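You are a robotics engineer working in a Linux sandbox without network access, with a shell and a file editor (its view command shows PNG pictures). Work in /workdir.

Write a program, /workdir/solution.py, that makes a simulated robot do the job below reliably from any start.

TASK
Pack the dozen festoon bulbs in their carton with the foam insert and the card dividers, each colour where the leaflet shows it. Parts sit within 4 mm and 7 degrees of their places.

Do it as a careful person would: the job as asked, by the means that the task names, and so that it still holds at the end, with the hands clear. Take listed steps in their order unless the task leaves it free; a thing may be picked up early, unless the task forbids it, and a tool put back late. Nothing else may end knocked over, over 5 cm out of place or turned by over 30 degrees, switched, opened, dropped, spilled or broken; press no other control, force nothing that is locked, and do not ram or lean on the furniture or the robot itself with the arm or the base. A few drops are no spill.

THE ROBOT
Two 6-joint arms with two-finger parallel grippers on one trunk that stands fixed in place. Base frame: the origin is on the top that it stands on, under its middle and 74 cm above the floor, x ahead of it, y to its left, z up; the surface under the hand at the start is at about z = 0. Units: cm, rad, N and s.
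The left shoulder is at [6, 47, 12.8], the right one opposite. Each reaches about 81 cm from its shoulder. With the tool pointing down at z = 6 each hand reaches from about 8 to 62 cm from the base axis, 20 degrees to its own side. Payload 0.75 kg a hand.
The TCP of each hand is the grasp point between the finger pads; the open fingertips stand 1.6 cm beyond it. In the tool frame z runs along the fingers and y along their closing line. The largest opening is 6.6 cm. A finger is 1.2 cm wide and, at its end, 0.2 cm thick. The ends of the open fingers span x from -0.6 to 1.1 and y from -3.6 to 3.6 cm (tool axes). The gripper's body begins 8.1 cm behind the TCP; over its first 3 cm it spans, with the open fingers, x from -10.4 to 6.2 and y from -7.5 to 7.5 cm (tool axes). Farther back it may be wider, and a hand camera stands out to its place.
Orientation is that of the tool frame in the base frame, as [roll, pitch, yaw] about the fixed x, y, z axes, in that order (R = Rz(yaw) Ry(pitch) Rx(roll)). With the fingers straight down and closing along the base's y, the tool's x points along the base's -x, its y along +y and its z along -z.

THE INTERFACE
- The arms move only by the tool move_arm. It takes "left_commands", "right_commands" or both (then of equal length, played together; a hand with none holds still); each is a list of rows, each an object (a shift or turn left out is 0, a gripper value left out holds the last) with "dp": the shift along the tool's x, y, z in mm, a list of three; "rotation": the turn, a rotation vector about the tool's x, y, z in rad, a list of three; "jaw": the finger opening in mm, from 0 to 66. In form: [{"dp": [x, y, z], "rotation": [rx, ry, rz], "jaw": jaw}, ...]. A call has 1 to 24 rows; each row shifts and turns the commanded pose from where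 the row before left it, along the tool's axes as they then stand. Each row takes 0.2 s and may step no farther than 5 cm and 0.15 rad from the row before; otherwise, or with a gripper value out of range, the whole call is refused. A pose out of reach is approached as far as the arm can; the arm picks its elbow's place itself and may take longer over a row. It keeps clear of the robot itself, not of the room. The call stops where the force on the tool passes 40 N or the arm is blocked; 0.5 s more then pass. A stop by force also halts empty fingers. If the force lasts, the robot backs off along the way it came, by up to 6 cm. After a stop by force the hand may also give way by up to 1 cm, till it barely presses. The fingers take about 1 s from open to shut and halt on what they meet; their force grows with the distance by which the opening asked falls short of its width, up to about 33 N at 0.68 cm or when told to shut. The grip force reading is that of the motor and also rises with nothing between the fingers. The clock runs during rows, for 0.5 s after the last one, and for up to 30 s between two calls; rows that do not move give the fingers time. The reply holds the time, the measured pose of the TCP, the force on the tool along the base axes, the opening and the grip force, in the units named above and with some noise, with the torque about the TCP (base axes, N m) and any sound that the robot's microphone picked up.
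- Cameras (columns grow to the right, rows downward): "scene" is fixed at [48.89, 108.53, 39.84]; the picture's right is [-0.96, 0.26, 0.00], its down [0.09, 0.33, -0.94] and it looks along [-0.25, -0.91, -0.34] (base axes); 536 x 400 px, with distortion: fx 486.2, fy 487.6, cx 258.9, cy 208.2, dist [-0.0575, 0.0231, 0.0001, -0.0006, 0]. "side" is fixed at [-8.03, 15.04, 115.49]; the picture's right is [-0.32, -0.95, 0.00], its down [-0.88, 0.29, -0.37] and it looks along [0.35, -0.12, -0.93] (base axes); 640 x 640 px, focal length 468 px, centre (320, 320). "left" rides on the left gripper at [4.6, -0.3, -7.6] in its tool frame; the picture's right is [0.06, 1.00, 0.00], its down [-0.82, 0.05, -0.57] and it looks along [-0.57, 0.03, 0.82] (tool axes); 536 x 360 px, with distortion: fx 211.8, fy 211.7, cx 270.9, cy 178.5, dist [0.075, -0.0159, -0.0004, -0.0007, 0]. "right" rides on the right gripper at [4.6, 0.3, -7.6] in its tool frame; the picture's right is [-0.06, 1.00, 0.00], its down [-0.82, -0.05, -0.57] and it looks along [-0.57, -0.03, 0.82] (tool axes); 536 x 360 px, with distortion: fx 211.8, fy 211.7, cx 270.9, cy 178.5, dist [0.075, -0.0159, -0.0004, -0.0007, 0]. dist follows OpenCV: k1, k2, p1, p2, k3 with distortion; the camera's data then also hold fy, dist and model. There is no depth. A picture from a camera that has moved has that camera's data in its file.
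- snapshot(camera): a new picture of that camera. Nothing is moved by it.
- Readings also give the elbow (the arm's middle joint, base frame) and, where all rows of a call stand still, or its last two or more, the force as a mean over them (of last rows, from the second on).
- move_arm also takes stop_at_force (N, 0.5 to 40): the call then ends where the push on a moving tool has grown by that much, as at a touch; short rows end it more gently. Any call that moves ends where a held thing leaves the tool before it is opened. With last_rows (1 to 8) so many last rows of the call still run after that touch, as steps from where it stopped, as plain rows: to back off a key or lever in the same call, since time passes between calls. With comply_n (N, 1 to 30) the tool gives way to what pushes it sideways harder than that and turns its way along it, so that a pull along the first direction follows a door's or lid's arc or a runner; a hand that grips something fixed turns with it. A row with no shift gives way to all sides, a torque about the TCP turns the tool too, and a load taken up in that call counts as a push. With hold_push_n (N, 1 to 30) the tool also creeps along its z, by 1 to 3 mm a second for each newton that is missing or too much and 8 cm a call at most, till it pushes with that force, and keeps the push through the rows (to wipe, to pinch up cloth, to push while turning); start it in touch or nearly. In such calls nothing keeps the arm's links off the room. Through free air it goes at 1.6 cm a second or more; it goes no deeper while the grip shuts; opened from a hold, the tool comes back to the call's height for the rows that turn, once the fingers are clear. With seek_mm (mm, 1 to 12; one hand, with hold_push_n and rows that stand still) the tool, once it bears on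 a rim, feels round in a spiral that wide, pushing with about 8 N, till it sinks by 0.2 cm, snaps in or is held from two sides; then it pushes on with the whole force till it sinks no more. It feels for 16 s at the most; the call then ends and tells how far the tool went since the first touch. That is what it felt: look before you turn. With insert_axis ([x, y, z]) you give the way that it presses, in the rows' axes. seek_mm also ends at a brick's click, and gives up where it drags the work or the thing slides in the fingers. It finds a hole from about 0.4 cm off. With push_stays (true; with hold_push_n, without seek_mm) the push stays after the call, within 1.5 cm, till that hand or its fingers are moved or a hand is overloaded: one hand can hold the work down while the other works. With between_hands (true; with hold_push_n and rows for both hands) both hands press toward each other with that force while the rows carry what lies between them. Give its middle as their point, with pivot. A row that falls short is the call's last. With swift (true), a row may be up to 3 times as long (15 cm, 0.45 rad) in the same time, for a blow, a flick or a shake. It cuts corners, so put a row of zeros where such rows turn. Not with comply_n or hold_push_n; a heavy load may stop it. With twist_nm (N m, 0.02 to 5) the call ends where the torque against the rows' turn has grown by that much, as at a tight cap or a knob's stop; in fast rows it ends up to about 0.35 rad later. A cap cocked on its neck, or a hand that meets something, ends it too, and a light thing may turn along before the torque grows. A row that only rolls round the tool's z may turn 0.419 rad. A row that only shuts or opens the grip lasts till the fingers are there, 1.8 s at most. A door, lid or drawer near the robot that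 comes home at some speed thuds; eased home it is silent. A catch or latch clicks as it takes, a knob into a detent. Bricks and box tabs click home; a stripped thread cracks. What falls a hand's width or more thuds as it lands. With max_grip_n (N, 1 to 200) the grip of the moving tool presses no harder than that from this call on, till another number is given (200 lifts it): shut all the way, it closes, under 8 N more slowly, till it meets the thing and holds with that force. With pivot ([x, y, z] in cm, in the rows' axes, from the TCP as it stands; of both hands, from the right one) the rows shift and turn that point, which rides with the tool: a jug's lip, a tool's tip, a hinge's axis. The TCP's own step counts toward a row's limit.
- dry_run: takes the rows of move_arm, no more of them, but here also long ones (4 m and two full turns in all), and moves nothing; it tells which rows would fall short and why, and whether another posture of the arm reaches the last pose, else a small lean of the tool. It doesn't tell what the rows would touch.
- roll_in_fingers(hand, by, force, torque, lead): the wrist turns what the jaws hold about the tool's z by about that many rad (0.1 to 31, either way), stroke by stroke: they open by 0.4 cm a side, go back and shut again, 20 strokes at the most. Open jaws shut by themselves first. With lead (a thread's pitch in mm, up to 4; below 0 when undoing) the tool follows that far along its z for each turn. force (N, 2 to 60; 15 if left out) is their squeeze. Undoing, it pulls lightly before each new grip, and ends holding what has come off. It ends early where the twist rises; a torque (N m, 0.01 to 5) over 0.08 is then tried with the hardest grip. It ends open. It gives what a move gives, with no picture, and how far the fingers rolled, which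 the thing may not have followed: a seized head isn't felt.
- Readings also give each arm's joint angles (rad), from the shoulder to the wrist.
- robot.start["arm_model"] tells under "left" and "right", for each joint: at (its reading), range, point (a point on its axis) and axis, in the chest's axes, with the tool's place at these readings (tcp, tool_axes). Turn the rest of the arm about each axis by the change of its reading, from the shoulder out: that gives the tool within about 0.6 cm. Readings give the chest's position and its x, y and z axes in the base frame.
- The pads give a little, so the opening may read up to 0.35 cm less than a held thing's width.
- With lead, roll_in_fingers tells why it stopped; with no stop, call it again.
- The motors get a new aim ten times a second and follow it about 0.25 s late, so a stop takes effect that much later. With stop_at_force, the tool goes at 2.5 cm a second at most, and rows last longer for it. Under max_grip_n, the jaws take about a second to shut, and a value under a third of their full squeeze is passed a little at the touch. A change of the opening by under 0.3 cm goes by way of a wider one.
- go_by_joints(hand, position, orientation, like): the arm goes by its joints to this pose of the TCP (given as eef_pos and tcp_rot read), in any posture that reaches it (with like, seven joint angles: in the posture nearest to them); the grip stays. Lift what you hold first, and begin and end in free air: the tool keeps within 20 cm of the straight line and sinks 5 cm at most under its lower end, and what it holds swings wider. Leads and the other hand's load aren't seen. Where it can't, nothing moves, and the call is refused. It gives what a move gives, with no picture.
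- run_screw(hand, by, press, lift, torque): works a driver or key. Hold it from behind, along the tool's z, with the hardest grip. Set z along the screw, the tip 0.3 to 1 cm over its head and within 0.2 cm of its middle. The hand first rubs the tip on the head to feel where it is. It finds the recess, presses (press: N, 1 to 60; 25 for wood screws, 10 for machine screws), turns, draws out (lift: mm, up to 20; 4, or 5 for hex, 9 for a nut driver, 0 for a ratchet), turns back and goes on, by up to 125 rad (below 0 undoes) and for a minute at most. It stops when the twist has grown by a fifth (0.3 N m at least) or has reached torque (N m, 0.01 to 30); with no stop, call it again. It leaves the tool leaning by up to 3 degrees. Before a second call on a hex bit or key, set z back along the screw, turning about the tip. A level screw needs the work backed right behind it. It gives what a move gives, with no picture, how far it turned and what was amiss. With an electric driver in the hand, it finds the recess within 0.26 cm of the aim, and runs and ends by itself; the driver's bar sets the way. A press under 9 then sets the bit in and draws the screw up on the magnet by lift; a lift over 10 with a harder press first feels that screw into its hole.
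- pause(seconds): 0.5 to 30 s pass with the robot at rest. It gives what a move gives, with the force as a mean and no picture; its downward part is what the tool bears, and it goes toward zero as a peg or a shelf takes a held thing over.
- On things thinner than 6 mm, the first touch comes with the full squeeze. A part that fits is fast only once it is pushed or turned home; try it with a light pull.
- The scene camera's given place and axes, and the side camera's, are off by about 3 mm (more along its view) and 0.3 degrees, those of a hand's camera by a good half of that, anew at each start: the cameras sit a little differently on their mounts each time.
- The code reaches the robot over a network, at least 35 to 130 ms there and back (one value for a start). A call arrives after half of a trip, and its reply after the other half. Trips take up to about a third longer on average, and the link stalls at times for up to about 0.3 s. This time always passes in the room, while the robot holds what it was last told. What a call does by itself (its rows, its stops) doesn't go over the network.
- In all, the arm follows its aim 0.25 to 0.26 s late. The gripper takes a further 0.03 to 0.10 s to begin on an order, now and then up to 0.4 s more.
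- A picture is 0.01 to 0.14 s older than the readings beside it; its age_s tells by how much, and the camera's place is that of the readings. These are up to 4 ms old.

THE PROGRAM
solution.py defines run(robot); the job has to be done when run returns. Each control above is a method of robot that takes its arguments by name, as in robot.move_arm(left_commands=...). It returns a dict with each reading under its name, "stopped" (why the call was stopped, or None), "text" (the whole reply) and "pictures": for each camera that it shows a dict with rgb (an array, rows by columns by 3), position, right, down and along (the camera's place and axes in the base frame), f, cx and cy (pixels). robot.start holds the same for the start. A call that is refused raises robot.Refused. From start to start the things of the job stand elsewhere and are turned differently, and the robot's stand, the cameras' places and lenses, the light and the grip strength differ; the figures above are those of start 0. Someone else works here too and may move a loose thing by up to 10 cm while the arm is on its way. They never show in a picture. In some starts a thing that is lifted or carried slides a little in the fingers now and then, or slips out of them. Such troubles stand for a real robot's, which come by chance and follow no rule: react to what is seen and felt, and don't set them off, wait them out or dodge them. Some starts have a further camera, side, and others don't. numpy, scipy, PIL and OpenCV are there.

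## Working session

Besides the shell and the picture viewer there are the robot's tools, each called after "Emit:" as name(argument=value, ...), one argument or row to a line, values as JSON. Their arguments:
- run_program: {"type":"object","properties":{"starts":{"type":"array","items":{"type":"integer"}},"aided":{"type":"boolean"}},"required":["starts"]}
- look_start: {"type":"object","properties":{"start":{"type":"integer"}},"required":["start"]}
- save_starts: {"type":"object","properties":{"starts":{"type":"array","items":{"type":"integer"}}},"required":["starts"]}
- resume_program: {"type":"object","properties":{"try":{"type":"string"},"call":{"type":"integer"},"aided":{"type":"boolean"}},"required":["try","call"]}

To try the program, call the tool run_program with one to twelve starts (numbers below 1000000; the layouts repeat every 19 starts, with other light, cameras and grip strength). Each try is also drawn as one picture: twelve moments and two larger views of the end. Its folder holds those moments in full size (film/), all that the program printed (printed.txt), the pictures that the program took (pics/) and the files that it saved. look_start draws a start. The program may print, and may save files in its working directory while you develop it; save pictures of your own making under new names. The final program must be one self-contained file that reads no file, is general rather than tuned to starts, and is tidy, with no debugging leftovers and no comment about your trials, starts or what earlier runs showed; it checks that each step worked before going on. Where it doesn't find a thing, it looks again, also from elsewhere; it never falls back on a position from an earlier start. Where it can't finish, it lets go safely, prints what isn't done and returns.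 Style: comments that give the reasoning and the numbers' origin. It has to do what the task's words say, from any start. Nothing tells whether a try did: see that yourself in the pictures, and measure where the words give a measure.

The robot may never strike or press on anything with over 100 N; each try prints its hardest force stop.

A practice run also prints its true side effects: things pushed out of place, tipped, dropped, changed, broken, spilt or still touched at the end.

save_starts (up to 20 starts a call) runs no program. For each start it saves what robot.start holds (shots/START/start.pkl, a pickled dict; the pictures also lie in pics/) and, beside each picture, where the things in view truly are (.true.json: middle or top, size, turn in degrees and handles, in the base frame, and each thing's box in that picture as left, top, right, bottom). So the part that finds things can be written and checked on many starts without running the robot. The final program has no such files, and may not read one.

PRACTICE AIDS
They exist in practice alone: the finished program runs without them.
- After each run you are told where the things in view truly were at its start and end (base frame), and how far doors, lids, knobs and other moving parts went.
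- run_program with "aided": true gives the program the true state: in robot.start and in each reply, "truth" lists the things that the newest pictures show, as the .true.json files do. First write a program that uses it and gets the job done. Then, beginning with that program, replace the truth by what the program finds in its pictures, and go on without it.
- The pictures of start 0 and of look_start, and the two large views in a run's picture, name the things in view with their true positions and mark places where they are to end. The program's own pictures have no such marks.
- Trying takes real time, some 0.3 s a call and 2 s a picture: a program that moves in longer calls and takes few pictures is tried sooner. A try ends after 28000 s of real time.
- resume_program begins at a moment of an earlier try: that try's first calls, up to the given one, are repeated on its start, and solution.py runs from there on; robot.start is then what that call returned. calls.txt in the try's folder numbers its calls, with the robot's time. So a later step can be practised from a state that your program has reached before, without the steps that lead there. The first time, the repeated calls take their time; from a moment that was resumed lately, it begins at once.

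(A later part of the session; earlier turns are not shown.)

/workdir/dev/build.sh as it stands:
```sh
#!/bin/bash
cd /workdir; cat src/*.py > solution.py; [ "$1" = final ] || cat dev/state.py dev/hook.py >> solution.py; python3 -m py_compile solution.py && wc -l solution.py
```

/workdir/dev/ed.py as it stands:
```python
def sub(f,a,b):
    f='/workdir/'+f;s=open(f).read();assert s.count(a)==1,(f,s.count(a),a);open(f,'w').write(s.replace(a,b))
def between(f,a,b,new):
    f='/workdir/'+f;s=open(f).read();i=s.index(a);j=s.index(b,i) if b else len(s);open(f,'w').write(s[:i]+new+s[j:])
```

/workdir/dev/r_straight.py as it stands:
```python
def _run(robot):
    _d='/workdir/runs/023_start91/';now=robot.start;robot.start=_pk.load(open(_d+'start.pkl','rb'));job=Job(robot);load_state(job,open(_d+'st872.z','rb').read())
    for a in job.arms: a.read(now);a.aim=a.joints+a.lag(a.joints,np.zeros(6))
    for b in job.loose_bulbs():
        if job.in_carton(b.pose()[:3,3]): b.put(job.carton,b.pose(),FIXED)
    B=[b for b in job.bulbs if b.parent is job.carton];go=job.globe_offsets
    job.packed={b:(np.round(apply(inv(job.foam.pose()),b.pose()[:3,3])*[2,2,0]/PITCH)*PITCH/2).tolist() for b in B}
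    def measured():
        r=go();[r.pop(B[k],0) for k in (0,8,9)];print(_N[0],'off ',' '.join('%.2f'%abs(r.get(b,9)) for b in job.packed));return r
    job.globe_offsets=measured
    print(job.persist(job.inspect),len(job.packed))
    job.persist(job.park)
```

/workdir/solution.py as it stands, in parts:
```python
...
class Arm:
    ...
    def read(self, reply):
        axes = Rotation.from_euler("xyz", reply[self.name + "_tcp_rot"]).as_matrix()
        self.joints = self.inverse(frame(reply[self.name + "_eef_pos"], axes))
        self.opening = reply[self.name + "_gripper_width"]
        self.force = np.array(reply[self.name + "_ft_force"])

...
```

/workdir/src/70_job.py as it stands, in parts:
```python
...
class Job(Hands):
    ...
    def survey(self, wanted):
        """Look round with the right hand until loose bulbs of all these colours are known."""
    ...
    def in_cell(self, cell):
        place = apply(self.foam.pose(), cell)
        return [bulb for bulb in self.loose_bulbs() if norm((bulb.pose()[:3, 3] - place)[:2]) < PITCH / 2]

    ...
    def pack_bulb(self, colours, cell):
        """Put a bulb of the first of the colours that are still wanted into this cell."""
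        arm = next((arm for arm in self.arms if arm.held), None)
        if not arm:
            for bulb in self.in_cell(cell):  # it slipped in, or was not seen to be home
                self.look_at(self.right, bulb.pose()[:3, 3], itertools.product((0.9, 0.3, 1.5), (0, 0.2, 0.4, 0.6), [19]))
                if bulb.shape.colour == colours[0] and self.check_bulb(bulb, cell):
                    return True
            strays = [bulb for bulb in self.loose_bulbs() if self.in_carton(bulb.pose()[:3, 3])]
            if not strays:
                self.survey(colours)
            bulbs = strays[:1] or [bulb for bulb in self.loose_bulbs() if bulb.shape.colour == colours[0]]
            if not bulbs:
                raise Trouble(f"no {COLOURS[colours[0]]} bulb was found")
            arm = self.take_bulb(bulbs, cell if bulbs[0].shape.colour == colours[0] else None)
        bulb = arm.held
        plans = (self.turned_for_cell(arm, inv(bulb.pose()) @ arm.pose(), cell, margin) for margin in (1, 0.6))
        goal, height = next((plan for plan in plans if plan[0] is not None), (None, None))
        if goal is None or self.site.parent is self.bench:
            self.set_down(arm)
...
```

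Emit:
resume_program(
  try="023_start91",
  call=873,
  aided=true,
)

```text
start 91: the program ran to its end; ended at 2590 s after 116 calls; force stops 0; side effects: none; picture: runs/029_start91/film.png
truly, at the start (base frame, cm): foam insert middle [31.8, 40.2, 1.3], turned 10.0 degrees; long divider middle [36.0, 14.6, 3.5], turned 0.0 degrees; long divider middle [36.0, 11.0, 3.5], turned 0.0 degrees; short divider middle [36.0, 25.4, 3.0], turned 0.0 degrees; short divider middle [36.0, 21.8, 3.0], turned 0.0 degrees; short divider middle [36.0, 18.2, 3.0], turned 0.0 degrees; red festoon bulb middle [12.8, -38.5, 4.3], turned -87.0 degrees; yellow festoon bulb middle [16.0, -50.6, 4.2], turned 115.0 degrees; green festoon bulb middle [43.8, -52.7, 3.9], turned 19.0 degrees; blue festoon bulb middle [47.7, -44.2, 4.3], turned -129.0 degrees; green festoon bulb middle [24.9, -52.5, 3.9], turned 180.0 degrees; blue festoon bulb middle [51.3, -54.3, 3.9], turned -37.0 degrees; red festoon bulb middle [16.1, -18.8, 3.9], turned 169.0 degrees; yellow festoon bulb middle [65.9, -37.4, 3.9], turned -175.0 degrees; yellow festoon bulb middle [49.9, -21.5, 3.9], turned -118.0 degrees; red festoon bulb middle [16.9, -8.4, 3.9], turned -56.0 degrees
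truly, at the end (base frame, cm): foam insert middle [36.1, -7.2, 1.7], turned -90.0 degrees; long divider middle [33.0, -7.2, 4.6], turned -90.0 degrees; long divider middle [39.1, -7.2, 4.6], turned -90.0 degrees; short divider middle [36.1, -1.2, 5.1], turned 0.0 degrees; short divider middle [36.1, -7.3, 5.1], turned 0.0 degrees; short divider middle [36.1, -13.4, 5.1], turned 0.0 degrees; red festoon bulb middle [30.0, -4.1, 4.3], turned -17.0 degrees; yellow festoon bulb middle [30.1, 2.0, 4.3], turned -171.0 degrees; green festoon bulb middle [42.0, -10.2, 4.3], turned 75.0 degrees; blue festoon bulb middle [35.9, -4.1, 4.3], turned -88.0 degrees; green festoon bulb middle [29.8, -16.3, 4.3], turned 124.0 degrees; blue festoon bulb middle [42.0, -16.4, 4.3], turned -74.0 degrees; red festoon bulb middle [36.1, -10.2, 4.3], turned 145.0 degrees; yellow festoon bulb middle [42.1, -4.2, 4.3], turned -142.0 degrees; yellow festoon bulb middle [35.9, -16.3, 4.3], turned 91.0 degrees; red festoon bulb middle [42.2, 1.9, 4.3], turned -83.0 degrees
6 off  9.00 0.06 0.54 0.12 0.12 0.06 0.04 0.12 9.00 9.00 0.09 0.07
Trying again: the yellow bulb is out of reach.
Trying again: the yellow bulb is out of reach.
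Trying again: the yellow bulb is out of reach.
Trying again: the yellow bulb is out of reach.
Trying again: the yellow bulb is out of reach.
Trying again: the yellow bulb is out of reach.
Trying again: the yellow bulb is out of reach.
Trying again: the yellow bulb is out of reach.
Trying again: the yellow bulb is out of reach.
Trying again: the yellow bulb is out of reach.
Trying again: the yellow bulb is out of reach.
Trying again: the yellow bulb is out of reach.
Trying again: the yellow bulb is out of reach.
Trying again: the yellow bulb is out of reach.
Trying again: the yellow bulb is out of reach.
41 off  0.00 0.52 0.17 0.13 0.06 0.05 0.09 9.00 9.00 0.13 0.10
Trying again: the blue bulb is out of reach.
Trying again: the yellow bulb is out of reach.
Trying again: the blue bulb is out of reach.
Trying again: the yellow bulb is out of reach.
Trying again: the blue bulb is out of reach.
Trying again: the yellow bulb is out of reach.
Trying again: the blue bulb is out of reach.
Trying again: the yellow bulb is out of reach.
Trying again: the blue bulb is out of reach.
Trying again: the yellow bulb is out of reach.
Trying again: the blue bulb is out of reach.
Trying again: the yellow bulb is out of reach.
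Trying again: the blue bulb is out of reach.
Trying again: the yellow bulb is out of reach.
Trying again: the blue bulb is out of reach.
62 off  0.07 0.56 0.13 0.10 0.06 0.04 0.15 9.00 0.08 0.06
Trying again: the yellow bulb is out of reach.
Trying again: the blue bulb is out of reach.
Trying again: the yellow bulb is out of reach.
Trying again: the blue bulb is out of reach.
Trying again: the yellow bulb is out of reach.
Trying again: the blue bulb is out of reach.
Trying again: the yellow bulb is out of reach.
Trying again: the blue bulb is out of reach.
Trying again: the yellow bulb is out of reach.
Trying again: the blue bulb is out of reach.
Trying again: the yellow bulb is out of reach.
Trying again: the blue bulb is not where it was.
Trying again: the yellow bulb is out of reach.
Trying again: the blue bulb is out of reach.
Trying again: the blue bulb is out of reach.
96 off  0.11 0.59 0.13 0.06 0.09 0.09 0.18 0.03 0.06
114 off  0.15 0.15 0.11 0.06 0.05 0.03 0.19 0.02 0.04
True 9
calls 116 real 1920 s
```

```bash
cd /workdir; python3 - <<'E'
exec(open('dev/ed.py').read())
f='src/70_job.py'
sub(f,"""        if not arm:
            for bulb in self.in_cell(cell):""","""        if not arm:
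            self.survey(colours)
            for bulb in self.in_cell(cell):""")
sub(f,"""            if not strays:
                self.survey(colours)
""","")
E
dev/build.sh; cat dev/r_straight.py >> solution.py
```

```text
2150 solution.py
```

Emit:
resume_program(
  try="023_start91",
  call=873,
  aided=true,
)

```text
start 91: the program ran to its end; ended at 1580 s after 55 calls; force stops 0; side effects: none; picture: runs/030_start91/film.png
truly, at the start (base frame, cm): foam insert middle [31.8, 40.2, 1.3], turned 10.0 degrees; long divider middle [36.0, 14.6, 3.5], turned 0.0 degrees; long divider middle [36.0, 11.0, 3.5], turned 0.0 degrees; short divider middle [36.0, 25.4, 3.0], turned 0.0 degrees; short divider middle [36.0, 21.8, 3.0], turned 0.0 degrees; short divider middle [36.0, 18.2, 3.0], turned 0.0 degrees; red festoon bulb middle [12.8, -38.5, 4.3], turned -87.0 degrees; yellow festoon bulb middle [16.0, -50.6, 4.2], turned 115.0 degrees; green festoon bulb middle [43.8, -52.7, 3.9], turned 19.0 degrees; blue festoon bulb middle [47.7, -44.2, 4.3], turned -129.0 degrees; green festoon bulb middle [24.9, -52.5, 3.9], turned 180.0 degrees; blue festoon bulb middle [51.3, -54.3, 3.9], turned -37.0 degrees; red festoon bulb middle [16.1, -18.8, 3.9], turned 169.0 degrees; yellow festoon bulb middle [65.9, -37.4, 3.9], turned -175.0 degrees; yellow festoon bulb middle [49.9, -21.5, 3.9], turned -118.0 degrees; red festoon bulb middle [16.9, -8.4, 3.9], turned -56.0 degrees
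truly, at the end (base frame, cm): foam insert middle [36.0, -7.2, 1.7], turned -90.0 degrees; long divider middle [33.0, -7.2, 4.6], turned -90.0 degrees; long divider middle [39.1, -7.2, 4.6], turned -90.0 degrees; short divider middle [36.1, -1.1, 5.1], turned 0.0 degrees; short divider middle [36.1, -7.3, 5.1], turned 0.0 degrees; short divider middle [36.1, -13.4, 5.1], turned 0.0 degrees; red festoon bulb middle [30.0, -4.1, 4.3], turned -17.0 degrees; yellow festoon bulb middle [30.1, 2.0, 4.3], turned -171.0 degrees; green festoon bulb middle [42.0, -10.2, 4.3], turned 75.0 degrees; blue festoon bulb middle [35.9, -4.1, 4.3], turned -88.0 degrees; green festoon bulb middle [29.8, -16.3, 4.3], turned 124.0 degrees; blue festoon bulb middle [42.0, -16.4, 4.3], turned -74.0 degrees; red festoon bulb middle [36.1, -10.2, 4.3], turned 145.0 degrees; yellow festoon bulb middle [42.1, -4.2, 4.3], turned -142.0 degrees; yellow festoon bulb middle [35.9, -16.3, 4.3], turned 91.0 degrees; red festoon bulb middle [42.2, 1.9, 4.3], turned -83.0 degrees
6 off  9.00 0.04 0.52 0.14 0.12 0.06 0.03 0.11 9.00 9.00 0.10 0.08
16 off  0.08 0.56 0.13 0.12 0.05 0.04 0.16 9.00 9.00 0.07 0.07 0.08
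26 off  0.10 0.55 0.15 0.11 0.05 0.03 0.18 9.00 0.06 0.06 0.08 0.12
36 off  0.09 0.54 0.14 0.12 0.06 0.03 0.16 0.06 0.07 0.09 0.11 0.01
53 off  0.12 0.09 0.11 0.11 0.04 0.02 0.17 0.05 0.04 0.08 0.12 0.03
True 12
calls 55 real 137 s
```

```bash
cd /workdir; dev/build.sh final; python3 - <<'E'
import ast,re,collections
s=open('solution.py').read();t=ast.parse(s)
names=collections.Counter(re.findall(r'[A-Za-z_]\w*',s))
for n in ast.walk(t):
    if isinstance(n,(ast.FunctionDef,ast.ClassDef)) and names[n.name]<2: print('unused',n.name)
    if isinstance(n,ast.Name) and isinstance(n.ctx,ast.Store) and names[n.id]<2: print('unused var',n.id)
print(max(map(len,s.split('\n'))))
E
grep -n -i "start [0-9]\|trial run\|debug\|truth\|open(" solution.py; cp solution.py dev/sol_031.py; cp -r src dev/src_031
```

```text
2051 solution.py
137
```

Emit:
run_program(
  starts=[201,202,203,204,205,206,207,208,209,210,211,212],
)

```text
start 201: the program ran to its end; ended at 1188 s after 701 calls; force stops 0; side effects: none; picture: runs/031_start201/film.png
truly, at the start (base frame, cm): foam insert middle [32.3, 51.5, 1.3], turned 18.0 degrees; long divider middle [31.0, 24.6, 3.5], turned 0.0 degrees; long divider middle [31.0, 21.0, 3.5], turned 0.0 degrees; short divider middle [31.0, 35.4, 3.0], turned 0.0 degrees; short divider middle [31.0, 31.8, 3.0], turned 0.0 degrees; short divider middle [31.0, 28.2, 3.0], turned 0.0 degrees; red festoon bulb middle [22.3, -34.2, 4.3], turned 90.0 degrees; yellow festoon bulb middle [29.1, -34.2, 4.3], turned 137.0 degrees; green festoon bulb middle [15.7, -27.8, 3.9], turned 34.0 degrees; blue festoon bulb middle [35.8, -48.3, 3.9], turned 137.0 degrees; green festoon bulb middle [5.4, -23.0, 3.9], turned -176.0 degrees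; blue festoon bulb middle [60.2, -35.8, 3.9], turned 178.0 degrees; red festoon bulb middle [27.1, -45.7, 3.9], turned -35.0 degrees; yellow festoon bulb middle [14.3, -14.0, 3.9], turned -8.0 degrees; yellow festoon bulb middle [60.7, -20.0, 3.9], turned -95.0 degrees; red festoon bulb middle [15.1, 5.3, 3.9], turned 13.0 degrees
truly, at the end (base frame, cm): foam insert middle [31.2, 2.8, 1.7], turned -90.0 degrees; long divider middle [28.1, 2.8, 4.6], turned -90.0 degrees; long divider middle [34.2, 2.8, 4.6], turned -90.0 degrees; short divider middle [31.1, 8.9, 5.1], turned 0.0 degrees; short divider middle [31.2, 2.8, 5.1], turned 0.0 degrees; short divider middle [31.2, -3.3, 5.1], turned 0.0 degrees; red festoon bulb middle [25.1, 5.7, 4.3], turned 34.0 degrees; yellow festoon bulb middle [25.1, 12.0, 4.3], turned 92.0 degrees; green festoon bulb middle [31.1, 11.9, 4.3], turned -134.0 degrees; blue festoon bulb middle [37.2, -6.3, 4.3], turned 94.0 degrees; green festoon bulb middle [25.1, -6.3, 4.3], turned 168.0 degrees; blue festoon bulb middle [31.1, 5.8, 4.3], turned -148.0 degrees; red festoon bulb middle [31.1, -0.3, 4.3], turned -11.0 degrees; yellow festoon bulb middle [31.2, -6.3, 4.3], turned -160.0 degrees; yellow festoon bulb middle [37.2, 5.8, 4.3], turned -79.0 degrees; red festoon bulb middle [37.2, 11.9, 4.3], turned -23.0 degrees
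The carton is packed.

start 202: the program ran to its end; ended at 1157 s after 703 calls; force stops 0; side effects: none; picture: runs/031_start202/film.png
truly, at the start (base frame, cm): foam insert middle [30.2, 51.7, 1.3], turned 99.0 degrees; long divider middle [36.0, 24.6, 3.5], turned 0.0 degrees; long divider middle [36.0, 21.0, 3.5], turned 0.0 degrees; short divider middle [36.0, 35.4, 3.0], turned 0.0 degrees; short divider middle [36.0, 31.8, 3.0], turned 0.0 degrees; short divider middle [36.0, 28.2, 3.0], turned 0.0 degrees; red festoon bulb middle [37.0, -42.8, 3.9], turned 12.0 degrees; yellow festoon bulb middle [34.1, -34.2, 4.3], turned 137.0 degrees; green festoon bulb middle [44.8, -45.7, 3.9], turned 114.0 degrees; blue festoon bulb middle [58.9, -41.3, 3.9], turned -91.0 degrees; green festoon bulb middle [19.3, -26.6, 3.9], turned 148.0 degrees; blue festoon bulb middle [66.1, -23.3, 3.9], turned 103.0 degrees; red festoon bulb middle [27.3, -27.0, 4.3], turned 12.0 degrees; yellow festoon bulb middle [34.1, -27.0, 4.3], turned 59.0 degrees; yellow festoon bulb middle [27.4, -44.5, 3.9], turned -62.0 degrees; red festoon bulb middle [19.8, -2.3, 3.9], turned 100.0 degrees
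truly, at the end (base frame, cm): foam insert middle [36.0, 3.0, 1.7], turned -90.0 degrees; long divider middle [33.0, 3.0, 4.6], turned -90.0 degrees; long divider middle [39.1, 3.1, 4.6], turned -90.0 degrees; short divider middle [36.0, 9.1, 5.1], turned 1.0 degrees; short divider middle [36.0, 3.1, 5.1], turned 1.0 degrees; short divider middle [36.1, -3.0, 5.1], turned 1.0 degrees; red festoon bulb middle [36.0, 0.0, 4.3], turned 50.0 degrees; yellow festoon bulb middle [42.1, 6.2, 4.3], turned 145.0 degrees; green festoon bulb middle [35.9, 12.2, 4.3], turned 157.0 degrees; blue festoon bulb middle [35.9, 6.0, 4.3], turned -54.0 degrees; green festoon bulb middle [30.0, -6.3, 4.3], turned 47.0 degrees; blue festoon bulb middle [42.1, -6.1, 4.3], turned 34.0 degrees; red festoon bulb middle [29.9, 6.1, 4.3], turned 57.0 degrees; yellow festoon bulb middle [36.0, -6.1, 4.3], turned -8.0 degrees; yellow festoon bulb middle [29.9, 12.1, 4.3], turned -37.0 degrees; red festoon bulb middle [42.0, 12.1, 4.3], turned 88.0 degrees
The carton is packed.

start 203: the program ran to its end; ended at 2502 s after 1110 calls; force stops 0; side effects: none; picture: runs/031_start203/film.png
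truly, at the start (base frame, cm): foam insert middle [42.7, 47.8, 1.3], turned 103.0 degrees; long divider middle [36.0, 19.6, 3.5], turned 0.0 degrees; long divider middle [36.0, 16.0, 3.5], turned 0.0 degrees; short divider middle [36.0, 30.4, 3.0], turned 0.0 degrees; short divider middle [36.0, 26.8, 3.0], turned 0.0 degrees; short divider middle [36.0, 23.2, 3.0], turned 0.0 degrees; red festoon bulb middle [61.6, -40.9, 3.9], turned -135.0 degrees; yellow festoon bulb middle [44.9, -45.1, 3.9], turned -27.0 degrees; green festoon bulb middle [13.1, -19.7, 3.9], turned -39.0 degrees; blue festoon bulb middle [36.3, -51.1, 3.9], turned 87.0 degrees; green festoon bulb middle [27.1, -51.9, 3.9], turned 3.0 degrees; blue festoon bulb middle [53.2, -35.6, 3.9], turned 88.0 degrees; red festoon bulb middle [36.2, -20.0, 3.9], turned 142.0 degrees; yellow festoon bulb middle [34.1, -32.0, 4.3], turned 59.0 degrees; yellow festoon bulb middle [59.7, -31.1, 3.9], turned 81.0 degrees; red festoon bulb middle [7.9, -32.2, 1.9], turned 31.0 degrees
truly, at the end (base frame, cm): foam insert middle [35.9, -2.2, 1.7], turned -90.0 degrees; long divider middle [32.9, -2.2, 4.6], turned -90.0 degrees; long divider middle [39.0, -2.1, 4.6], turned -90.0 degrees; short divider middle [36.0, 4.0, 5.1], turned 1.0 degrees; short divider middle [35.9, -2.1, 5.1], turned 1.0 degrees; short divider middle [35.9, -8.2, 5.1], turned -179.0 degrees; red festoon bulb middle [35.8, -5.2, 4.3], turned -98.0 degrees; yellow festoon bulb middle [35.8, -11.4, 4.3], turned -77.0 degrees; green festoon bulb middle [29.8, -11.4, 4.3], turned 169.0 degrees; blue festoon bulb middle [29.7, -5.2, 4.3], turned -123.0 degrees; green festoon bulb middle [35.8, 6.9, 4.3], turned 59.0 degrees; blue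 festoon bulb middle [41.9, -11.3, 4.3], turned 33.0 degrees; red festoon bulb middle [41.9, 6.9, 4.3], turned 147.0 degrees; yellow festoon bulb middle [42.0, 0.9, 4.3], turned 78.0 degrees; yellow festoon bulb middle [29.8, 6.9, 4.3], turned 76.0 degrees; red festoon bulb middle [29.7, 0.8, 4.3], turned -170.0 degrees
Trying again: the yellow bulb is not where it was.
Trying again: the green bulb is out of reach.
Trying again: the green bulb is out of reach.
Trying again: the green bulb is out of reach.
Trying again: the green bulb is out of reach.
The carton is packed.

start 204: the program ran to its end; ended at 1323 s after 790 calls; force stops 0; side effects: none; picture: runs/031_start204/film.png
truly, at the start (base frame, cm): foam insert middle [43.8, 52.1, 1.3], turned 32.0 degrees; long divider middle [36.0, 19.6, 3.5], turned 0.0 degrees; long divider middle [36.0, 16.0, 3.5], turned 0.0 degrees; short divider middle [36.0, 30.4, 3.0], turned 0.0 degrees; short divider middle [36.0, 26.8, 3.0], turned 0.0 degrees; short divider middle [36.0, 23.2, 3.0], turned 0.0 degrees; red festoon bulb middle [34.5, -19.2, 3.9], turned -94.0 degrees; yellow festoon bulb middle [41.8, -19.0, 3.9], turned -11.0 degrees; green festoon bulb middle [7.1, -30.9, 3.9], turned 106.0 degrees; blue festoon bulb middle [8.1, -21.3, 3.9], turned 15.0 degrees; green festoon bulb middle [47.7, -50.0, 3.9], turned 132.0 degrees; blue festoon bulb middle [52.2, -30.1, 3.9], turned -153.0 degrees; red festoon bulb middle [17.5, -18.5, 3.9], turned -178.0 degrees; yellow festoon bulb middle [16.3, -6.1, 3.9], turned 137.0 degrees; yellow festoon bulb middle [15.4, -46.5, 4.3], turned 13.0 degrees; red festoon bulb middle [29.9, -48.8, 3.9], turned 23.0 degrees
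truly, at the end (base frame, cm): foam insert middle [35.9, -2.1, 1.7], turned -89.0 degrees; long divider middle [32.9, -2.2, 4.6], turned -90.0 degrees; long divider middle [39.0, -2.1, 4.6], turned -90.0 degrees; short divider middle [35.9, 4.0, 5.1], turned 0.0 degrees; short divider middle [35.9, -2.1, 5.1], turned 0.0 degrees; short divider middle [36.0, -8.3, 5.1], turned -180.0 degrees; red festoon bulb middle [42.1, 7.1, 4.3], turned -93.0 degrees; yellow festoon bulb middle [35.9, -11.3, 4.3], turned -108.0 degrees; green festoon bulb middle [29.9, -11.4, 4.3], turned 124.0 degrees; blue festoon bulb middle [35.9, 0.8, 4.3], turned -72.0 degrees; green festoon bulb middle [42.2, -5.0, 4.3], turned -177.0 degrees; blue festoon bulb middle [42.1, -11.1, 4.3], turned 144.0 degrees; red festoon bulb middle [29.9, 0.8, 4.3], turned -110.0 degrees; yellow festoon bulb middle [42.0, 1.0, 4.3], turned 105.0 degrees; yellow festoon bulb middle [29.7, 6.9, 4.3], turned -151.0 degrees; red festoon bulb middle [36.0, -5.2, 4.3], turned 75.0 degrees
Trying again: the blue bulb is not where it was.
The carton is packed.

start 205: the program ran to its end; ended at 3282 s after 1214 calls; force stops 0; side effects: none; picture: runs/031_start205/film.png
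truly, at the start (base frame, cm): foam insert middle [31.8, 40.2, 1.3], turned 10.0 degrees; long divider middle [36.0, 14.6, 3.5], turned 0.0 degrees; long divider middle [36.0, 11.0, 3.5], turned 0.0 degrees; short divider middle [36.0, 25.4, 3.0], turned 0.0 degrees; short divider middle [36.0, 21.8, 3.0], turned 0.0 degrees; short divider middle [36.0, 18.2, 3.0], turned 0.0 degrees; red festoon bulb middle [12.8, -38.5, 4.3], turned -87.0 degrees; yellow festoon bulb middle [15.8, -50.6, 4.3], turned 115.0 degrees; green festoon bulb middle [43.8, -52.7, 3.9], turned 19.0 degrees; blue festoon bulb middle [47.7, -44.2, 4.3], turned -129.0 degrees; green festoon bulb middle [24.9, -52.5, 3.9], turned 180.0 degrees; blue festoon bulb middle [51.3, -54.3, 3.9], turned -37.0 degrees; red festoon bulb middle [16.1, -18.8, 3.9], turned 169.0 degrees; yellow festoon bulb middle [65.9, -37.4, 3.9], turned -175.0 degrees; yellow festoon bulb middle [49.9, -21.5, 3.9], turned -118.0 degrees; red festoon bulb middle [16.9, -8.4, 3.9], turned -56.0 degrees
truly, at the end (base frame, cm): foam insert middle [35.8, -7.1, 1.7], turned -90.0 degrees; long divider middle [32.7, -7.2, 4.6], turned -90.0 degrees; long divider middle [38.8, -7.2, 4.6], turned -90.0 degrees; short divider middle [35.8, -1.1, 5.1], turned 0.0 degrees; short divider middle [35.8, -7.2, 5.1], turned 180.0 degrees; short divider middle [35.8, -13.3, 5.1], turned 179.0 degrees; red festoon bulb middle [29.6, -4.1, 4.3], turned 137.0 degrees; yellow festoon bulb middle [29.7, 2.0, 4.3], turned -101.0 degrees; green festoon bulb middle [41.9, -10.1, 4.3], turned 75.0 degrees; blue festoon bulb middle [35.7, -4.0, 4.3], turned -87.0 degrees; green festoon bulb middle [29.7, -16.2, 4.3], turned 56.0 degrees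; blue festoon bulb middle [41.9, -16.2, 4.3], turned -75.0 degrees; red festoon bulb middle [35.8, -10.1, 4.3], turned 146.0 degrees; yellow festoon bulb middle [41.8, -4.1, 4.3], turned -142.0 degrees; yellow festoon bulb middle [35.7, -16.2, 4.3], turned 92.0 degrees; red festoon bulb middle [41.9, 2.1, 4.3], turned -82.0 degrees
Trying again: there is no room to grip the red bulb.
Trying again: the green bulb is out of reach.
Trying again: the green bulb is out of reach.
Trying again: the green bulb is out of reach.
Trying again: the green bulb is out of reach.
Trying again: the green bulb is out of reach.
Trying again: the green bulb is out of reach.
Trying again: the green bulb is out of reach.
Trying again: no green bulb was found.
Trying again: the green bulb is out of reach.
Trying again: the green bulb is out of reach.
Trying again: the green bulb is out of reach.
Trying again: the green bulb is out of reach.
Trying again: the green bulb is out of reach.
Trying again: the green bulb is out of reach.
Trying again: the green bulb is out of reach.
Trying again: the green bulb is out of reach.
Trying again: the green bulb is out of reach.
Trying again: no green bulb was found.
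Trying again: no green bulb was found.
Trying again: the green bulb is out of reach.
Trying again: the green bulb is out of reach.
Trying again: the green bulb is out of reach.
Trying again: the green bulb is out of reach.
Trying again: the green bulb is out of reach.
Trying again: the green bulb is out of reach.
Trying again: the green bulb is out of reach.
Trying again: the green bulb is out of reach.
Trying again: the green bulb is out of reach.
Trying again: the green bulb is out of reach.
Trying again: the green bulb is out of reach.
Trying again: the green bulb is out of reach.
Trying again: the green bulb is out of reach.
Not all bulbs are seen to stand upright in their cells.

start 206: the program ran to its end; ended at 1436 s after 833 calls; force stops 0; side effects: none; picture: runs/031_start206/film.png
truly, at the start (base frame, cm): foam insert middle [33.8, 51.0, 1.3], turned 128.0 degrees; long divider middle [36.0, 19.6, 3.5], turned 0.0 degrees; long divider middle [36.0, 16.0, 3.5], turned 0.0 degrees; short divider middle [36.0, 30.4, 3.0], turned 0.0 degrees; short divider middle [36.0, 26.8, 3.0], turned 0.0 degrees; short divider middle [36.0, 23.2, 3.0], turned 0.0 degrees; red festoon bulb middle [32.2, -51.1, 3.9], turned -180.0 degrees; yellow festoon bulb middle [16.8, -11.7, 3.9], turned -97.0 degrees; green festoon bulb middle [60.0, -44.4, 3.9], turned 146.0 degrees; blue festoon bulb middle [22.1, -31.1, 3.9], turned 16.0 degrees; green festoon bulb middle [68.4, -25.3, 3.9], turned 73.0 degrees; blue festoon bulb middle [14.3, -38.9, 4.3], turned 108.0 degrees; red festoon bulb middle [39.1, -51.6, 3.9], turned 62.0 degrees; yellow festoon bulb middle [34.1, -32.0, 4.3], turned 59.0 degrees; yellow festoon bulb middle [29.1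, -19.0, 3.9], turned 59.0 degrees; red festoon bulb middle [19.4, -3.6, 3.9], turned -2.0 degrees
truly, at the end (base frame, cm): foam insert middle [35.8, -2.1, 1.7], turned -90.0 degrees; long divider middle [32.7, -2.2, 4.6], turned -90.0 degrees; long divider middle [38.8, -2.2, 4.6], turned -90.0 degrees; short divider middle [35.8, 3.9, 5.1], turned 0.0 degrees; short divider middle [35.8, -2.1, 5.1], turned 0.0 degrees; short divider middle [35.8, -8.3, 5.1], turned -180.0 degrees; red festoon bulb middle [41.9, 7.0, 4.3], turned -125.0 degrees; yellow festoon bulb middle [29.8, 7.1, 4.3], turned -34.0 degrees; green festoon bulb middle [41.9, -5.0, 4.3], turned -170.0 degrees; blue festoon bulb middle [35.7, 0.9, 4.3], turned 3.0 degrees; green festoon bulb middle [29.6, -11.3, 4.3], turned 138.0 degrees; blue festoon bulb middle [29.6, -5.2, 4.3], turned -23.0 degrees; red festoon bulb middle [35.8, -5.0, 4.3], turned 117.0 degrees; yellow festoon bulb middle [41.8, 0.9, 4.3], turned 78.0 degrees; yellow festoon bulb middle [35.8, -11.1, 4.3], turned -34.0 degrees; red festoon bulb middle [29.7, 0.9, 4.3], turned 58.0 degrees
Trying again: the blue bulb is not where it was.
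Trying again: the green bulb is not where it was.
The carton is packed.

start 207: the program ran to its end; ended at 1446 s after 848 calls; force stops 0; side effects: none; picture: runs/031_start207/film.png
truly, at the start (base frame, cm): foam insert middle [34.2, 48.7, 1.3], turned -27.0 degrees; long divider middle [36.0, 19.6, 3.5], turned 0.0 degrees; long divider middle [36.0, 16.0, 3.5], turned 0.0 degrees; short divider middle [36.0, 30.4, 3.0], turned 0.0 degrees; short divider middle [36.0, 26.8, 3.0], turned 0.0 degrees; short divider middle [36.0, 23.2, 3.0], turned 0.0 degrees; red festoon bulb middle [17.4, -21.9, 3.9], turned -28.0 degrees; yellow festoon bulb middle [13.9, -38.6, 4.3], turned 15.0 degrees; green festoon bulb middle [34.1, -50.6, 3.9], turned -175.0 degrees; blue festoon bulb middle [52.7, -42.6, 3.9], turned 11.0 degrees; green festoon bulb middle [52.2, -34.6, 3.9], turned -96.0 degrees; blue festoon bulb middle [13.5, -31.4, 3.9], turned 18.0 degrees; red festoon bulb middle [19.1, -47.4, 3.9], turned -29.0 degrees; yellow festoon bulb middle [47.0, -19.4, 3.9], turned -31.0 degrees; yellow festoon bulb middle [18.1, -5.8, 3.9], turned -151.0 degrees; red festoon bulb middle [16.0, -14.2, 3.9], turned -75.0 degrees
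truly, at the end (base frame, cm): foam insert middle [35.9, -2.2, 1.7], turned 90.0 degrees; long divider middle [32.9, -2.1, 4.6], turned -90.0 degrees; long divider middle [39.0, -2.2, 4.6], turned -90.0 degrees; short divider middle [35.9, 4.0, 5.1], turned -1.0 degrees; short divider middle [35.9, -2.1, 5.1], turned -1.0 degrees; short divider middle [35.9, -8.2, 5.1], turned 179.0 degrees; red festoon bulb middle [35.9, -5.1, 4.3], turned -80.0 degrees; yellow festoon bulb middle [29.7, 7.0, 4.3], turned 85.0 degrees; green festoon bulb middle [29.7, -11.3, 4.3], turned 146.0 degrees; blue festoon bulb middle [41.9, -11.3, 4.3], turned -38.0 degrees; green festoon bulb middle [42.0, -5.2, 4.3], turned -65.0 degrees; blue festoon bulb middle [29.8, -5.2, 4.3], turned -171.0 degrees; red festoon bulb middle [29.9, 0.8, 4.3], turned 151.0 degrees; yellow festoon bulb middle [35.9, -11.4, 4.3], turned -124.0 degrees; yellow festoon bulb middle [42.0, 0.8, 4.3], turned 180.0 degrees; red festoon bulb middle [42.0, 7.0, 4.3], turned -101.0 degrees
Trying again: the red bulb is not where it was.
Trying again: the blue bulb is not where it was.
The carton is packed.

start 208: the program ran to its end; ended at 1266 s after 754 calls; force stops 0; side effects: none; picture: runs/031_start208/film.png
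truly, at the start (base frame, cm): foam insert middle [32.8, 49.4, 1.3], turned 44.0 degrees; long divider middle [36.0, 19.6, 3.5], turned 0.0 degrees; long divider middle [36.0, 16.0, 3.5], turned 0.0 degrees; short divider middle [36.0, 30.4, 3.0], turned 0.0 degrees; short divider middle [36.0, 26.8, 3.0], turned 0.0 degrees; short divider middle [36.0, 23.2, 3.0], turned 0.0 degrees; red festoon bulb middle [53.1, -38.2, 3.9], turned 161.0 degrees; yellow festoon bulb middle [16.6, -28.4, 3.9], turned -65.0 degrees; green festoon bulb middle [42.5, -49.2, 3.9], turned -108.0 degrees; blue festoon bulb middle [60.2, -26.9, 3.9], turned -179.0 degrees; green festoon bulb middle [40.9, -32.0, 4.3], turned -82.0 degrees; blue festoon bulb middle [8.3, -30.7, 3.9], turned -63.0 degrees; red festoon bulb middle [27.3, -32.0, 4.3], turned 12.0 degrees; yellow festoon bulb middle [30.4, -19.6, 3.9], turned -25.0 degrees; yellow festoon bulb middle [30.5, -50.3, 3.9], turned -54.0 degrees; red festoon bulb middle [22.6, -2.8, 3.9], turned -98.0 degrees
truly, at the end (base frame, cm): foam insert middle [35.8, -2.1, 1.7], turned -90.0 degrees; long divider middle [32.7, -2.0, 4.6], turned -90.0 degrees; long divider middle [38.8, -2.0, 4.6], turned -90.0 degrees; short divider middle [35.8, 4.1, 5.1], turned 0.0 degrees; short divider middle [35.8, -2.0, 5.1], turned 0.0 degrees; short divider middle [35.8, -8.1, 5.1], turned -180.0 degrees; red festoon bulb middle [41.9, 7.1, 4.3], turned -167.0 degrees; yellow festoon bulb middle [29.8, 7.1, 4.3], turned -52.0 degrees; green festoon bulb middle [29.6, -11.2, 4.3], turned 123.0 degrees; blue festoon bulb middle [35.7, 1.0, 4.3], turned -154.0 degrees; green festoon bulb middle [35.8, 7.1, 4.3], turned -58.0 degrees; blue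 festoon bulb middle [29.8, -5.2, 4.3], turned 109.0 degrees; red festoon bulb middle [35.7, -5.1, 4.3], turned 21.0 degrees; yellow festoon bulb middle [41.9, 0.9, 4.3], turned -30.0 degrees; yellow festoon bulb middle [35.7, -11.2, 4.3], turned -91.0 degrees; red festoon bulb middle [29.8, 0.9, 4.3], turned 11.0 degrees
The carton is packed.

start 209: the program ran to its end; ended at 1335 s after 755 calls; force stops 0; side effects: none; picture: runs/031_start209/film.png
truly, at the start (base frame, cm): foam insert middle [38.5, 52.2, 1.3], turned 163.0 degrees; long divider middle [31.0, 24.6, 3.5], turned 0.0 degrees; long divider middle [31.0, 21.0, 3.5], turned 0.0 degrees; short divider middle [31.0, 35.4, 3.0], turned 0.0 degrees; short divider middle [31.0, 31.8, 3.0], turned 0.0 degrees; short divider middle [31.0, 28.2, 3.0], turned 0.0 degrees; red festoon bulb middle [22.3, -34.2, 4.3], turned 90.0 degrees; yellow festoon bulb middle [20.8, -43.0, 3.9], turned 1.0 degrees; green festoon bulb middle [41.4, -43.0, 3.9], turned 172.0 degrees; blue festoon bulb middle [55.9, -23.6, 3.9], turned 120.0 degrees; green festoon bulb middle [10.7, -7.8, 3.9], turned 179.0 degrees; blue festoon bulb middle [47.3, -32.6, 3.9], turned 39.0 degrees; red festoon bulb middle [33.3, -44.3, 3.9], turned 79.0 degrees; yellow festoon bulb middle [5.2, -30.0, 3.9], turned -33.0 degrees; yellow festoon bulb middle [7.4, -15.5, 3.9], turned -114.0 degrees; red festoon bulb middle [15.8, 9.6, 3.9], turned -91.0 degrees
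truly, at the end (base frame, cm): foam insert middle [30.8, 2.8, 1.7], turned -90.0 degrees; long divider middle [27.8, 2.9, 4.6], turned -90.0 degrees; long divider middle [33.8, 2.8, 4.6], turned -90.0 degrees; short divider middle [30.8, 9.0, 5.1], turned -1.0 degrees; short divider middle [30.8, 2.9, 5.1], turned -1.0 degrees; short divider middle [30.8, -3.2, 5.1], turned 0.0 degrees; red festoon bulb middle [24.7, 5.7, 4.3], turned 34.0 degrees; yellow festoon bulb middle [24.7, 11.8, 4.3], turned -13.0 degrees; green festoon bulb middle [36.8, -0.3, 4.3], turned -148.0 degrees; blue festoon bulb middle [30.7, 5.7, 4.3], turned 141.0 degrees; green festoon bulb middle [30.7, 11.9, 4.3], turned 143.0 degrees; blue festoon bulb middle [24.7, -0.3, 4.3], turned 125.0 degrees; red festoon bulb middle [36.9, 12.0, 4.3], turned 121.0 degrees; yellow festoon bulb middle [30.7, -6.4, 4.3], turned 38.0 degrees; yellow festoon bulb middle [36.9, 5.8, 4.3], turned 160.0 degrees; red festoon bulb middle [30.7, -0.3, 4.3], turned -110.0 degrees
Trying again: the blue bulb is not where it was.
The carton is packed.

start 210: the program ran to its end; ended at 1114 s after 686 calls; force stops 0; side effects: none; picture: runs/031_start210/film.png
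truly, at the start (base frame, cm): foam insert middle [36.8, 49.0, 1.3], turned -170.0 degrees; long divider middle [36.0, 24.6, 3.5], turned 0.0 degrees; long divider middle [36.0, 21.0, 3.5], turned 0.0 degrees; short divider middle [36.0, 35.4, 3.0], turned 0.0 degrees; short divider middle [36.0, 31.8, 3.0], turned 0.0 degrees; short divider middle [36.0, 28.2, 3.0], turned 0.0 degrees; red festoon bulb middle [16.4, -9.4, 3.9], turned 27.0 degrees; yellow festoon bulb middle [34.1, -34.2, 4.3], turned 137.0 degrees; green festoon bulb middle [15.3, -29.9, 3.9], turned -162.0 degrees; blue festoon bulb middle [61.1, -30.3, 3.9], turned 9.0 degrees; green festoon bulb middle [46.5, -45.5, 3.9], turned 161.0 degrees; blue festoon bulb middle [53.4, -29.2, 3.9], turned 164.0 degrees; red festoon bulb middle [29.6, -14.7, 3.9], turned 103.0 degrees; yellow festoon bulb middle [34.1, -27.0, 4.3], turned 59.0 degrees; yellow festoon bulb middle [6.8, -6.7, 3.9], turned -5.0 degrees; red festoon bulb middle [17.9, -37.1, 3.9], turned -12.0 degrees
truly, at the end (base frame, cm): foam insert middle [35.9, 3.0, 1.7], turned 90.0 degrees; long divider middle [32.9, 3.0, 4.6], turned -90.0 degrees; long divider middle [39.0, 3.1, 4.6], turned -90.0 degrees; short divider middle [35.9, 9.1, 5.1], turned 1.0 degrees; short divider middle [36.0, 3.1, 5.1], turned 1.0 degrees; short divider middle [36.0, -3.1, 5.1], turned 1.0 degrees; red festoon bulb middle [41.9, 12.1, 4.3], turned -149.0 degrees; yellow festoon bulb middle [35.9, -6.2, 4.3], turned 68.0 degrees; green festoon bulb middle [29.9, -6.2, 4.3], turned -145.0 degrees; blue festoon bulb middle [29.9, -0.1, 4.3], turned 126.0 degrees; green festoon bulb middle [35.8, 12.1, 4.3], turned -155.0 degrees; blue festoon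 bulb middle [35.8, 6.0, 4.3], turned -169.0 degrees; red festoon bulb middle [35.8, 0.0, 4.3], turned 97.0 degrees; yellow festoon bulb middle [29.7, 12.2, 4.3], turned 70.0 degrees; yellow festoon bulb middle [41.9, 6.1, 4.3], turned -50.0 degrees; red festoon bulb middle [29.8, 5.9, 4.3], turned -53.0 degrees
The carton is packed.

start 211: the program ran to its end; ended at 2055 s after 908 calls; force stops 0; side effects: none; picture: runs/031_start211/film.png
truly, at the start (base frame, cm): foam insert middle [32.4, 50.3, 1.3], turned -173.0 degrees; long divider middle [36.0, 24.6, 3.5], turned 0.0 degrees; long divider middle [36.0, 21.0, 3.5], turned 0.0 degrees; short divider middle [36.0, 35.4, 3.0], turned 0.0 degrees; short divider middle [36.0, 31.8, 3.0], turned 0.0 degrees; short divider middle [36.0, 28.2, 3.0], turned 0.0 degrees; red festoon bulb middle [27.3, -34.2, 4.3], turned 90.0 degrees; yellow festoon bulb middle [38.4, -46.4, 3.9], turned 7.0 degrees; green festoon bulb middle [25.1, -42.2, 3.9], turned -53.0 degrees; blue festoon bulb middle [57.0, -23.8, 3.9], turned -148.0 degrees; green festoon bulb middle [40.1, -14.4, 3.9], turned -142.0 degrees; blue festoon bulb middle [61.1, -34.8, 3.9], turned 138.0 degrees; red festoon bulb middle [10.6, -19.0, 3.9], turned -35.0 degrees; yellow festoon bulb middle [56.4, -42.7, 3.9], turned -117.0 degrees; yellow festoon bulb middle [14.7, -33.4, 3.9], turned -162.0 degrees; red festoon bulb middle [46.8, -45.9, 3.9], turned -70.0 degrees
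truly, at the end (base frame, cm): foam insert middle [35.9, 2.8, 1.7], turned 90.0 degrees; long divider middle [32.9, 2.8, 4.6], turned -90.0 degrees; long divider middle [39.0, 2.8, 4.6], turned -90.0 degrees; short divider middle [35.9, 8.9, 5.1], turned 0.0 degrees; short divider middle [35.9, 2.8, 5.1], turned 0.0 degrees; short divider middle [35.9, -3.3, 5.1], turned 0.0 degrees; red festoon bulb middle [35.8, -0.3, 4.3], turned 56.0 degrees; yellow festoon bulb middle [42.0, 6.0, 4.3], turned 53.0 degrees; green festoon bulb middle [35.9, 11.9, 4.3], turned 126.0 degrees; blue festoon bulb middle [35.8, 5.8, 4.3], turned -126.0 degrees; green festoon bulb middle [42.2, -0.1, 4.3], turned -146.0 degrees; blue festoon bulb middle [42.0, -6.2, 4.3], turned 79.0 degrees; red festoon bulb middle [29.9, 5.7, 4.3], turned 79.0 degrees; yellow festoon bulb middle [35.9, -6.3, 4.3], turned -170.0 degrees; yellow festoon bulb middle [29.8, 11.9, 4.3], turned 33.0 degrees; red festoon bulb middle [42.1, 12.1, 4.3], turned 124.0 degrees
Trying again: the green bulb is out of reach.
Trying again: the green bulb is out of reach.
Trying again: the green bulb is out of reach.
Trying again: the green bulb is out of reach.
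Trying again: the green bulb is out of reach.
Trying again: the green bulb is out of reach.
Trying again: the green bulb is out of reach.
Trying again: the green bulb is out of reach.
Trying again: the green bulb is out of reach.
Trying again: the green bulb is out of reach.
Trying again: the green bulb is out of reach.
Trying again: the green bulb is out of reach.
Trying again: the green bulb is out of reach.
Trying again: the green bulb is out of reach.
Trying again: the green bulb is out of reach.
Trying again: the green bulb is out of reach.
Trying again: the green bulb is out of reach.
The carton is packed.

start 212: the program ran to its end; ended at 1243 s after 734 calls; force stops 0; side effects: none; picture: runs/031_start212/film.png
truly, at the start (base frame, cm): foam insert middle [37.0, 46.6, 1.3], turned -174.0 degrees; long divider middle [36.0, 19.6, 3.5], turned 0.0 degrees; long divider middle [36.0, 16.0, 3.5], turned 0.0 degrees; short divider middle [36.0, 30.4, 3.0], turned 0.0 degrees; short divider middle [36.0, 26.8, 3.0], turned 0.0 degrees; short divider middle [36.0, 23.2, 3.0], turned 0.0 degrees; red festoon bulb middle [29.0, -45.9, 3.9], turned -60.0 degrees; yellow festoon bulb middle [58.9, -34.6, 3.9], turned -159.0 degrees; green festoon bulb middle [18.6, -39.0, 3.9], turned -175.0 degrees; blue festoon bulb middle [61.0, -46.7, 3.9], turned 162.0 degrees; green festoon bulb middle [18.3, 2.3, 3.9], turned 58.0 degrees; blue festoon bulb middle [47.7, -32.0, 4.3], turned -35.0 degrees; red festoon bulb middle [44.2, -50.7, 3.9], turned 73.0 degrees; yellow festoon bulb middle [10.6, -21.3, 3.9], turned -110.0 degrees; yellow festoon bulb middle [34.1, -24.8, 4.3], turned 106.0 degrees; red festoon bulb middle [27.3, -24.8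, 4.3], turned 153.0 degrees
truly, at the end (base frame, cm): foam insert middle [35.8, -2.1, 1.7], turned 90.0 degrees; long divider middle [32.8, -2.2, 4.6], turned -90.0 degrees; long divider middle [38.9, -2.2, 4.6], turned -90.0 degrees; short divider middle [35.9, 3.9, 5.1], turned 0.0 degrees; short divider middle [35.9, -2.2, 5.1], turned 0.0 degrees; short divider middle [35.9, -8.2, 5.1], turned -180.0 degrees; red festoon bulb middle [29.7, 1.0, 4.3], turned 74.0 degrees; yellow festoon bulb middle [41.8, 1.0, 4.3], turned -125.0 degrees; green festoon bulb middle [29.6, -11.3, 4.3], turned -123.0 degrees; blue festoon bulb middle [35.8, 1.1, 4.3], turned -150.0 degrees; green festoon bulb middle [41.9, -5.1, 4.3], turned 29.0 degrees; blue festoon bulb middle [29.7, -5.2, 4.3], turned 79.0 degrees; red festoon bulb middle [35.8, -5.0, 4.3], turned 123.0 degrees; yellow festoon bulb middle [29.7, 7.2, 4.3], turned -103.0 degrees; yellow festoon bulb middle [35.7, -11.2, 4.3], turned 24.0 degrees; red festoon bulb middle [41.9, 6.9, 4.3], turned 146.0 degrees
The carton is packed.
```

```bash
cd /workdir; cat dev/pic2.py; cat dev/m.py; for s in 203 205 211; do echo $s; awk '{printf "%s", substr($4,1,1)} END{print ""}' runs/031_start$s/calls.txt | tail -c 420; done
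```

```text
# pic2.py RUN FROM TO [cam] -> paths of pictures taken at those calls (final builds: from calls.txt)
import sys,glob,os
d='/workdir/runs/'+sys.argv[1]
calls=[int(l.split()[0]) for l in open(d+'/calls.txt') if 'snapshot' in l]
fs=sorted((f for f in glob.glob(d+'/pics/*.png') if '/000_' not in f),key=lambda f:int(f.split('/')[-1].split('_')[0]))
os.makedirs('/tmp/p',exist_ok=True)
for c,f in zip(calls,fs):
    if int(sys.argv[2])<=c<=int(sys.argv[3]) and (len(sys.argv)<5 or sys.argv[4] in f):
        t=f'/tmp/p/c{c}_'+f.split('_')[-1]
        if os.path.lexists(t): os.remove(t)
        os.symlink(f,t);print(t,end=' ')
# montage: m.py out cols scale files...
import sys,cv2,numpy as np,os
def montage(ims,cols,sc=1,labels=None):
    ims=[cv2.resize(i,None,fx=sc,fy=sc,interpolation=cv2.INTER_CUBIC if sc>1 else cv2.INTER_AREA) for i in ims]
    if labels:
        for i,l in zip(ims,labels): cv2.putText(i,str(l),(3,i.shape[0]-5),0,0.45,(0,255,255),1)
    h=max(i.shape[0] for i in ims);w=max(i.shape[1] for i in ims)
    ims=[cv2.copyMakeBorder(i,0,h-i.shape[0],0,w-i.shape[1],0) for i in ims]
    while len(ims)%cols: ims.append(np.zeros_like(ims[0]))
    return np.vstack([np.hstack(ims[i:i+cols]) for i in range(0,len(ims),cols)])
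if __name__=='__main__':
    fs=sys.argv[4:]
    cv2.imwrite(sys.argv[1],montage([cv2.imread(f) for f in fs],int(sys.argv[2]),float(sys.argv[3]),[os.path.basename(f) for f in fs]))
203
mssmmmmmmmmmssmmmmssmmsmmmsmsmsmmmmssmssmmmmssmmmmssdddmsmmsmmmsmmsmmmmssmssmmmmmssmmmmssmmmsmsmsmmsmmsmmsmmsmsmmsmsmsmmsmmsmsmsmmsmmsmmsmmsmssmmsmsmsmmsmmsmmsmmsmmsmmsmmsmssmmsmsmsmmsmmsmmsmmsmmsmmsmmsmssmmsmsmsmmsmmsmmsmmsmsmmsmsmsmmsmmsmsmsmsmsmssmmsmsmsmmsmmsmmsmmsmmsmmsmmsmssmmsmsmsmmsmmsmmsmmsmmsmmsmmsmsmssmmsmsmsmmsmmsmmsmmsmmsmmsmmsmssmmsmsmsmmsmmsmmsmmsmmsmmsmmsmsmssmmsmsmsmmsmmsmmsmmsmmsmmsmmsmmsmssmmsmsmm
205
ssmmmmmmmmmsmmsmsmsmmmmssmssmmmmmmmmssmmmmssmmmsmsmsmmsmsmmsmsmsmsmssmmsmsmsmmsmsmmsmsmsmssmmsmsmsmmsmsmmsmsmsmmsmsmsmmsmmsmsmmsmmsmmsmsmsmmsmmsmmsmmsmmsmsmmsmmsmsmmsmmsmmsmmsmsmsmsmsmssmmsmsmsmmsmsmmsmsmsmsmssmmsmsmsmmsmsmmsmsmssmmsmsmsmmsmsmmsmsmssmmsmsmsmmsmsmmsmmsmmsmmsmmsmmsmmsmmsmmsmmsmmsmmsmmsmmmsmmsmsmmsmmsmsmmsmsmmsmsmmsmmsmsmmsmmsmsmmmsmsmsmmsmmsmmsmmsmsmmsmmsmmsmmsmsmmsmmsmsmsmsmsmsmsmsmsmsmsmsmsmsmmsmsmm
211
ddmmsmmsmsmsmmmmssmssmmmmmmssmmmmssmmsmmmsmmsmsmmmmssmssmmmmmmmmmssmmmmssdddddddddddmmmmmsmmsmsmsmmmmmssmssmmmmmmssmmmmssdddmsmmsmsmsmmmmssmssmmmmmmmmssmmmmssmmsmmsmsmsmmmmssmssmmmmmssmmmmssmmsmmsmsmmsmmmmmssmssmmmmssmmmmssmmmsmsmsmmsmmsmsmsmsmsmsmsmsmsmsmsmmsmmsmsmmsmssmmsmsmsmmsmmsmsmsmsmsmsmsmsmsmsmsmsmmsmmsmsmmsmssmmsmsmsmmsmmsmsmsmsmsmsmsmsmmsmmsmmsmsmmsmssmmsmsmsmmsmmsmsmsmmsmssmmmmsmsmsmmsmmsmsmsmsmssmmsmsmmm
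```

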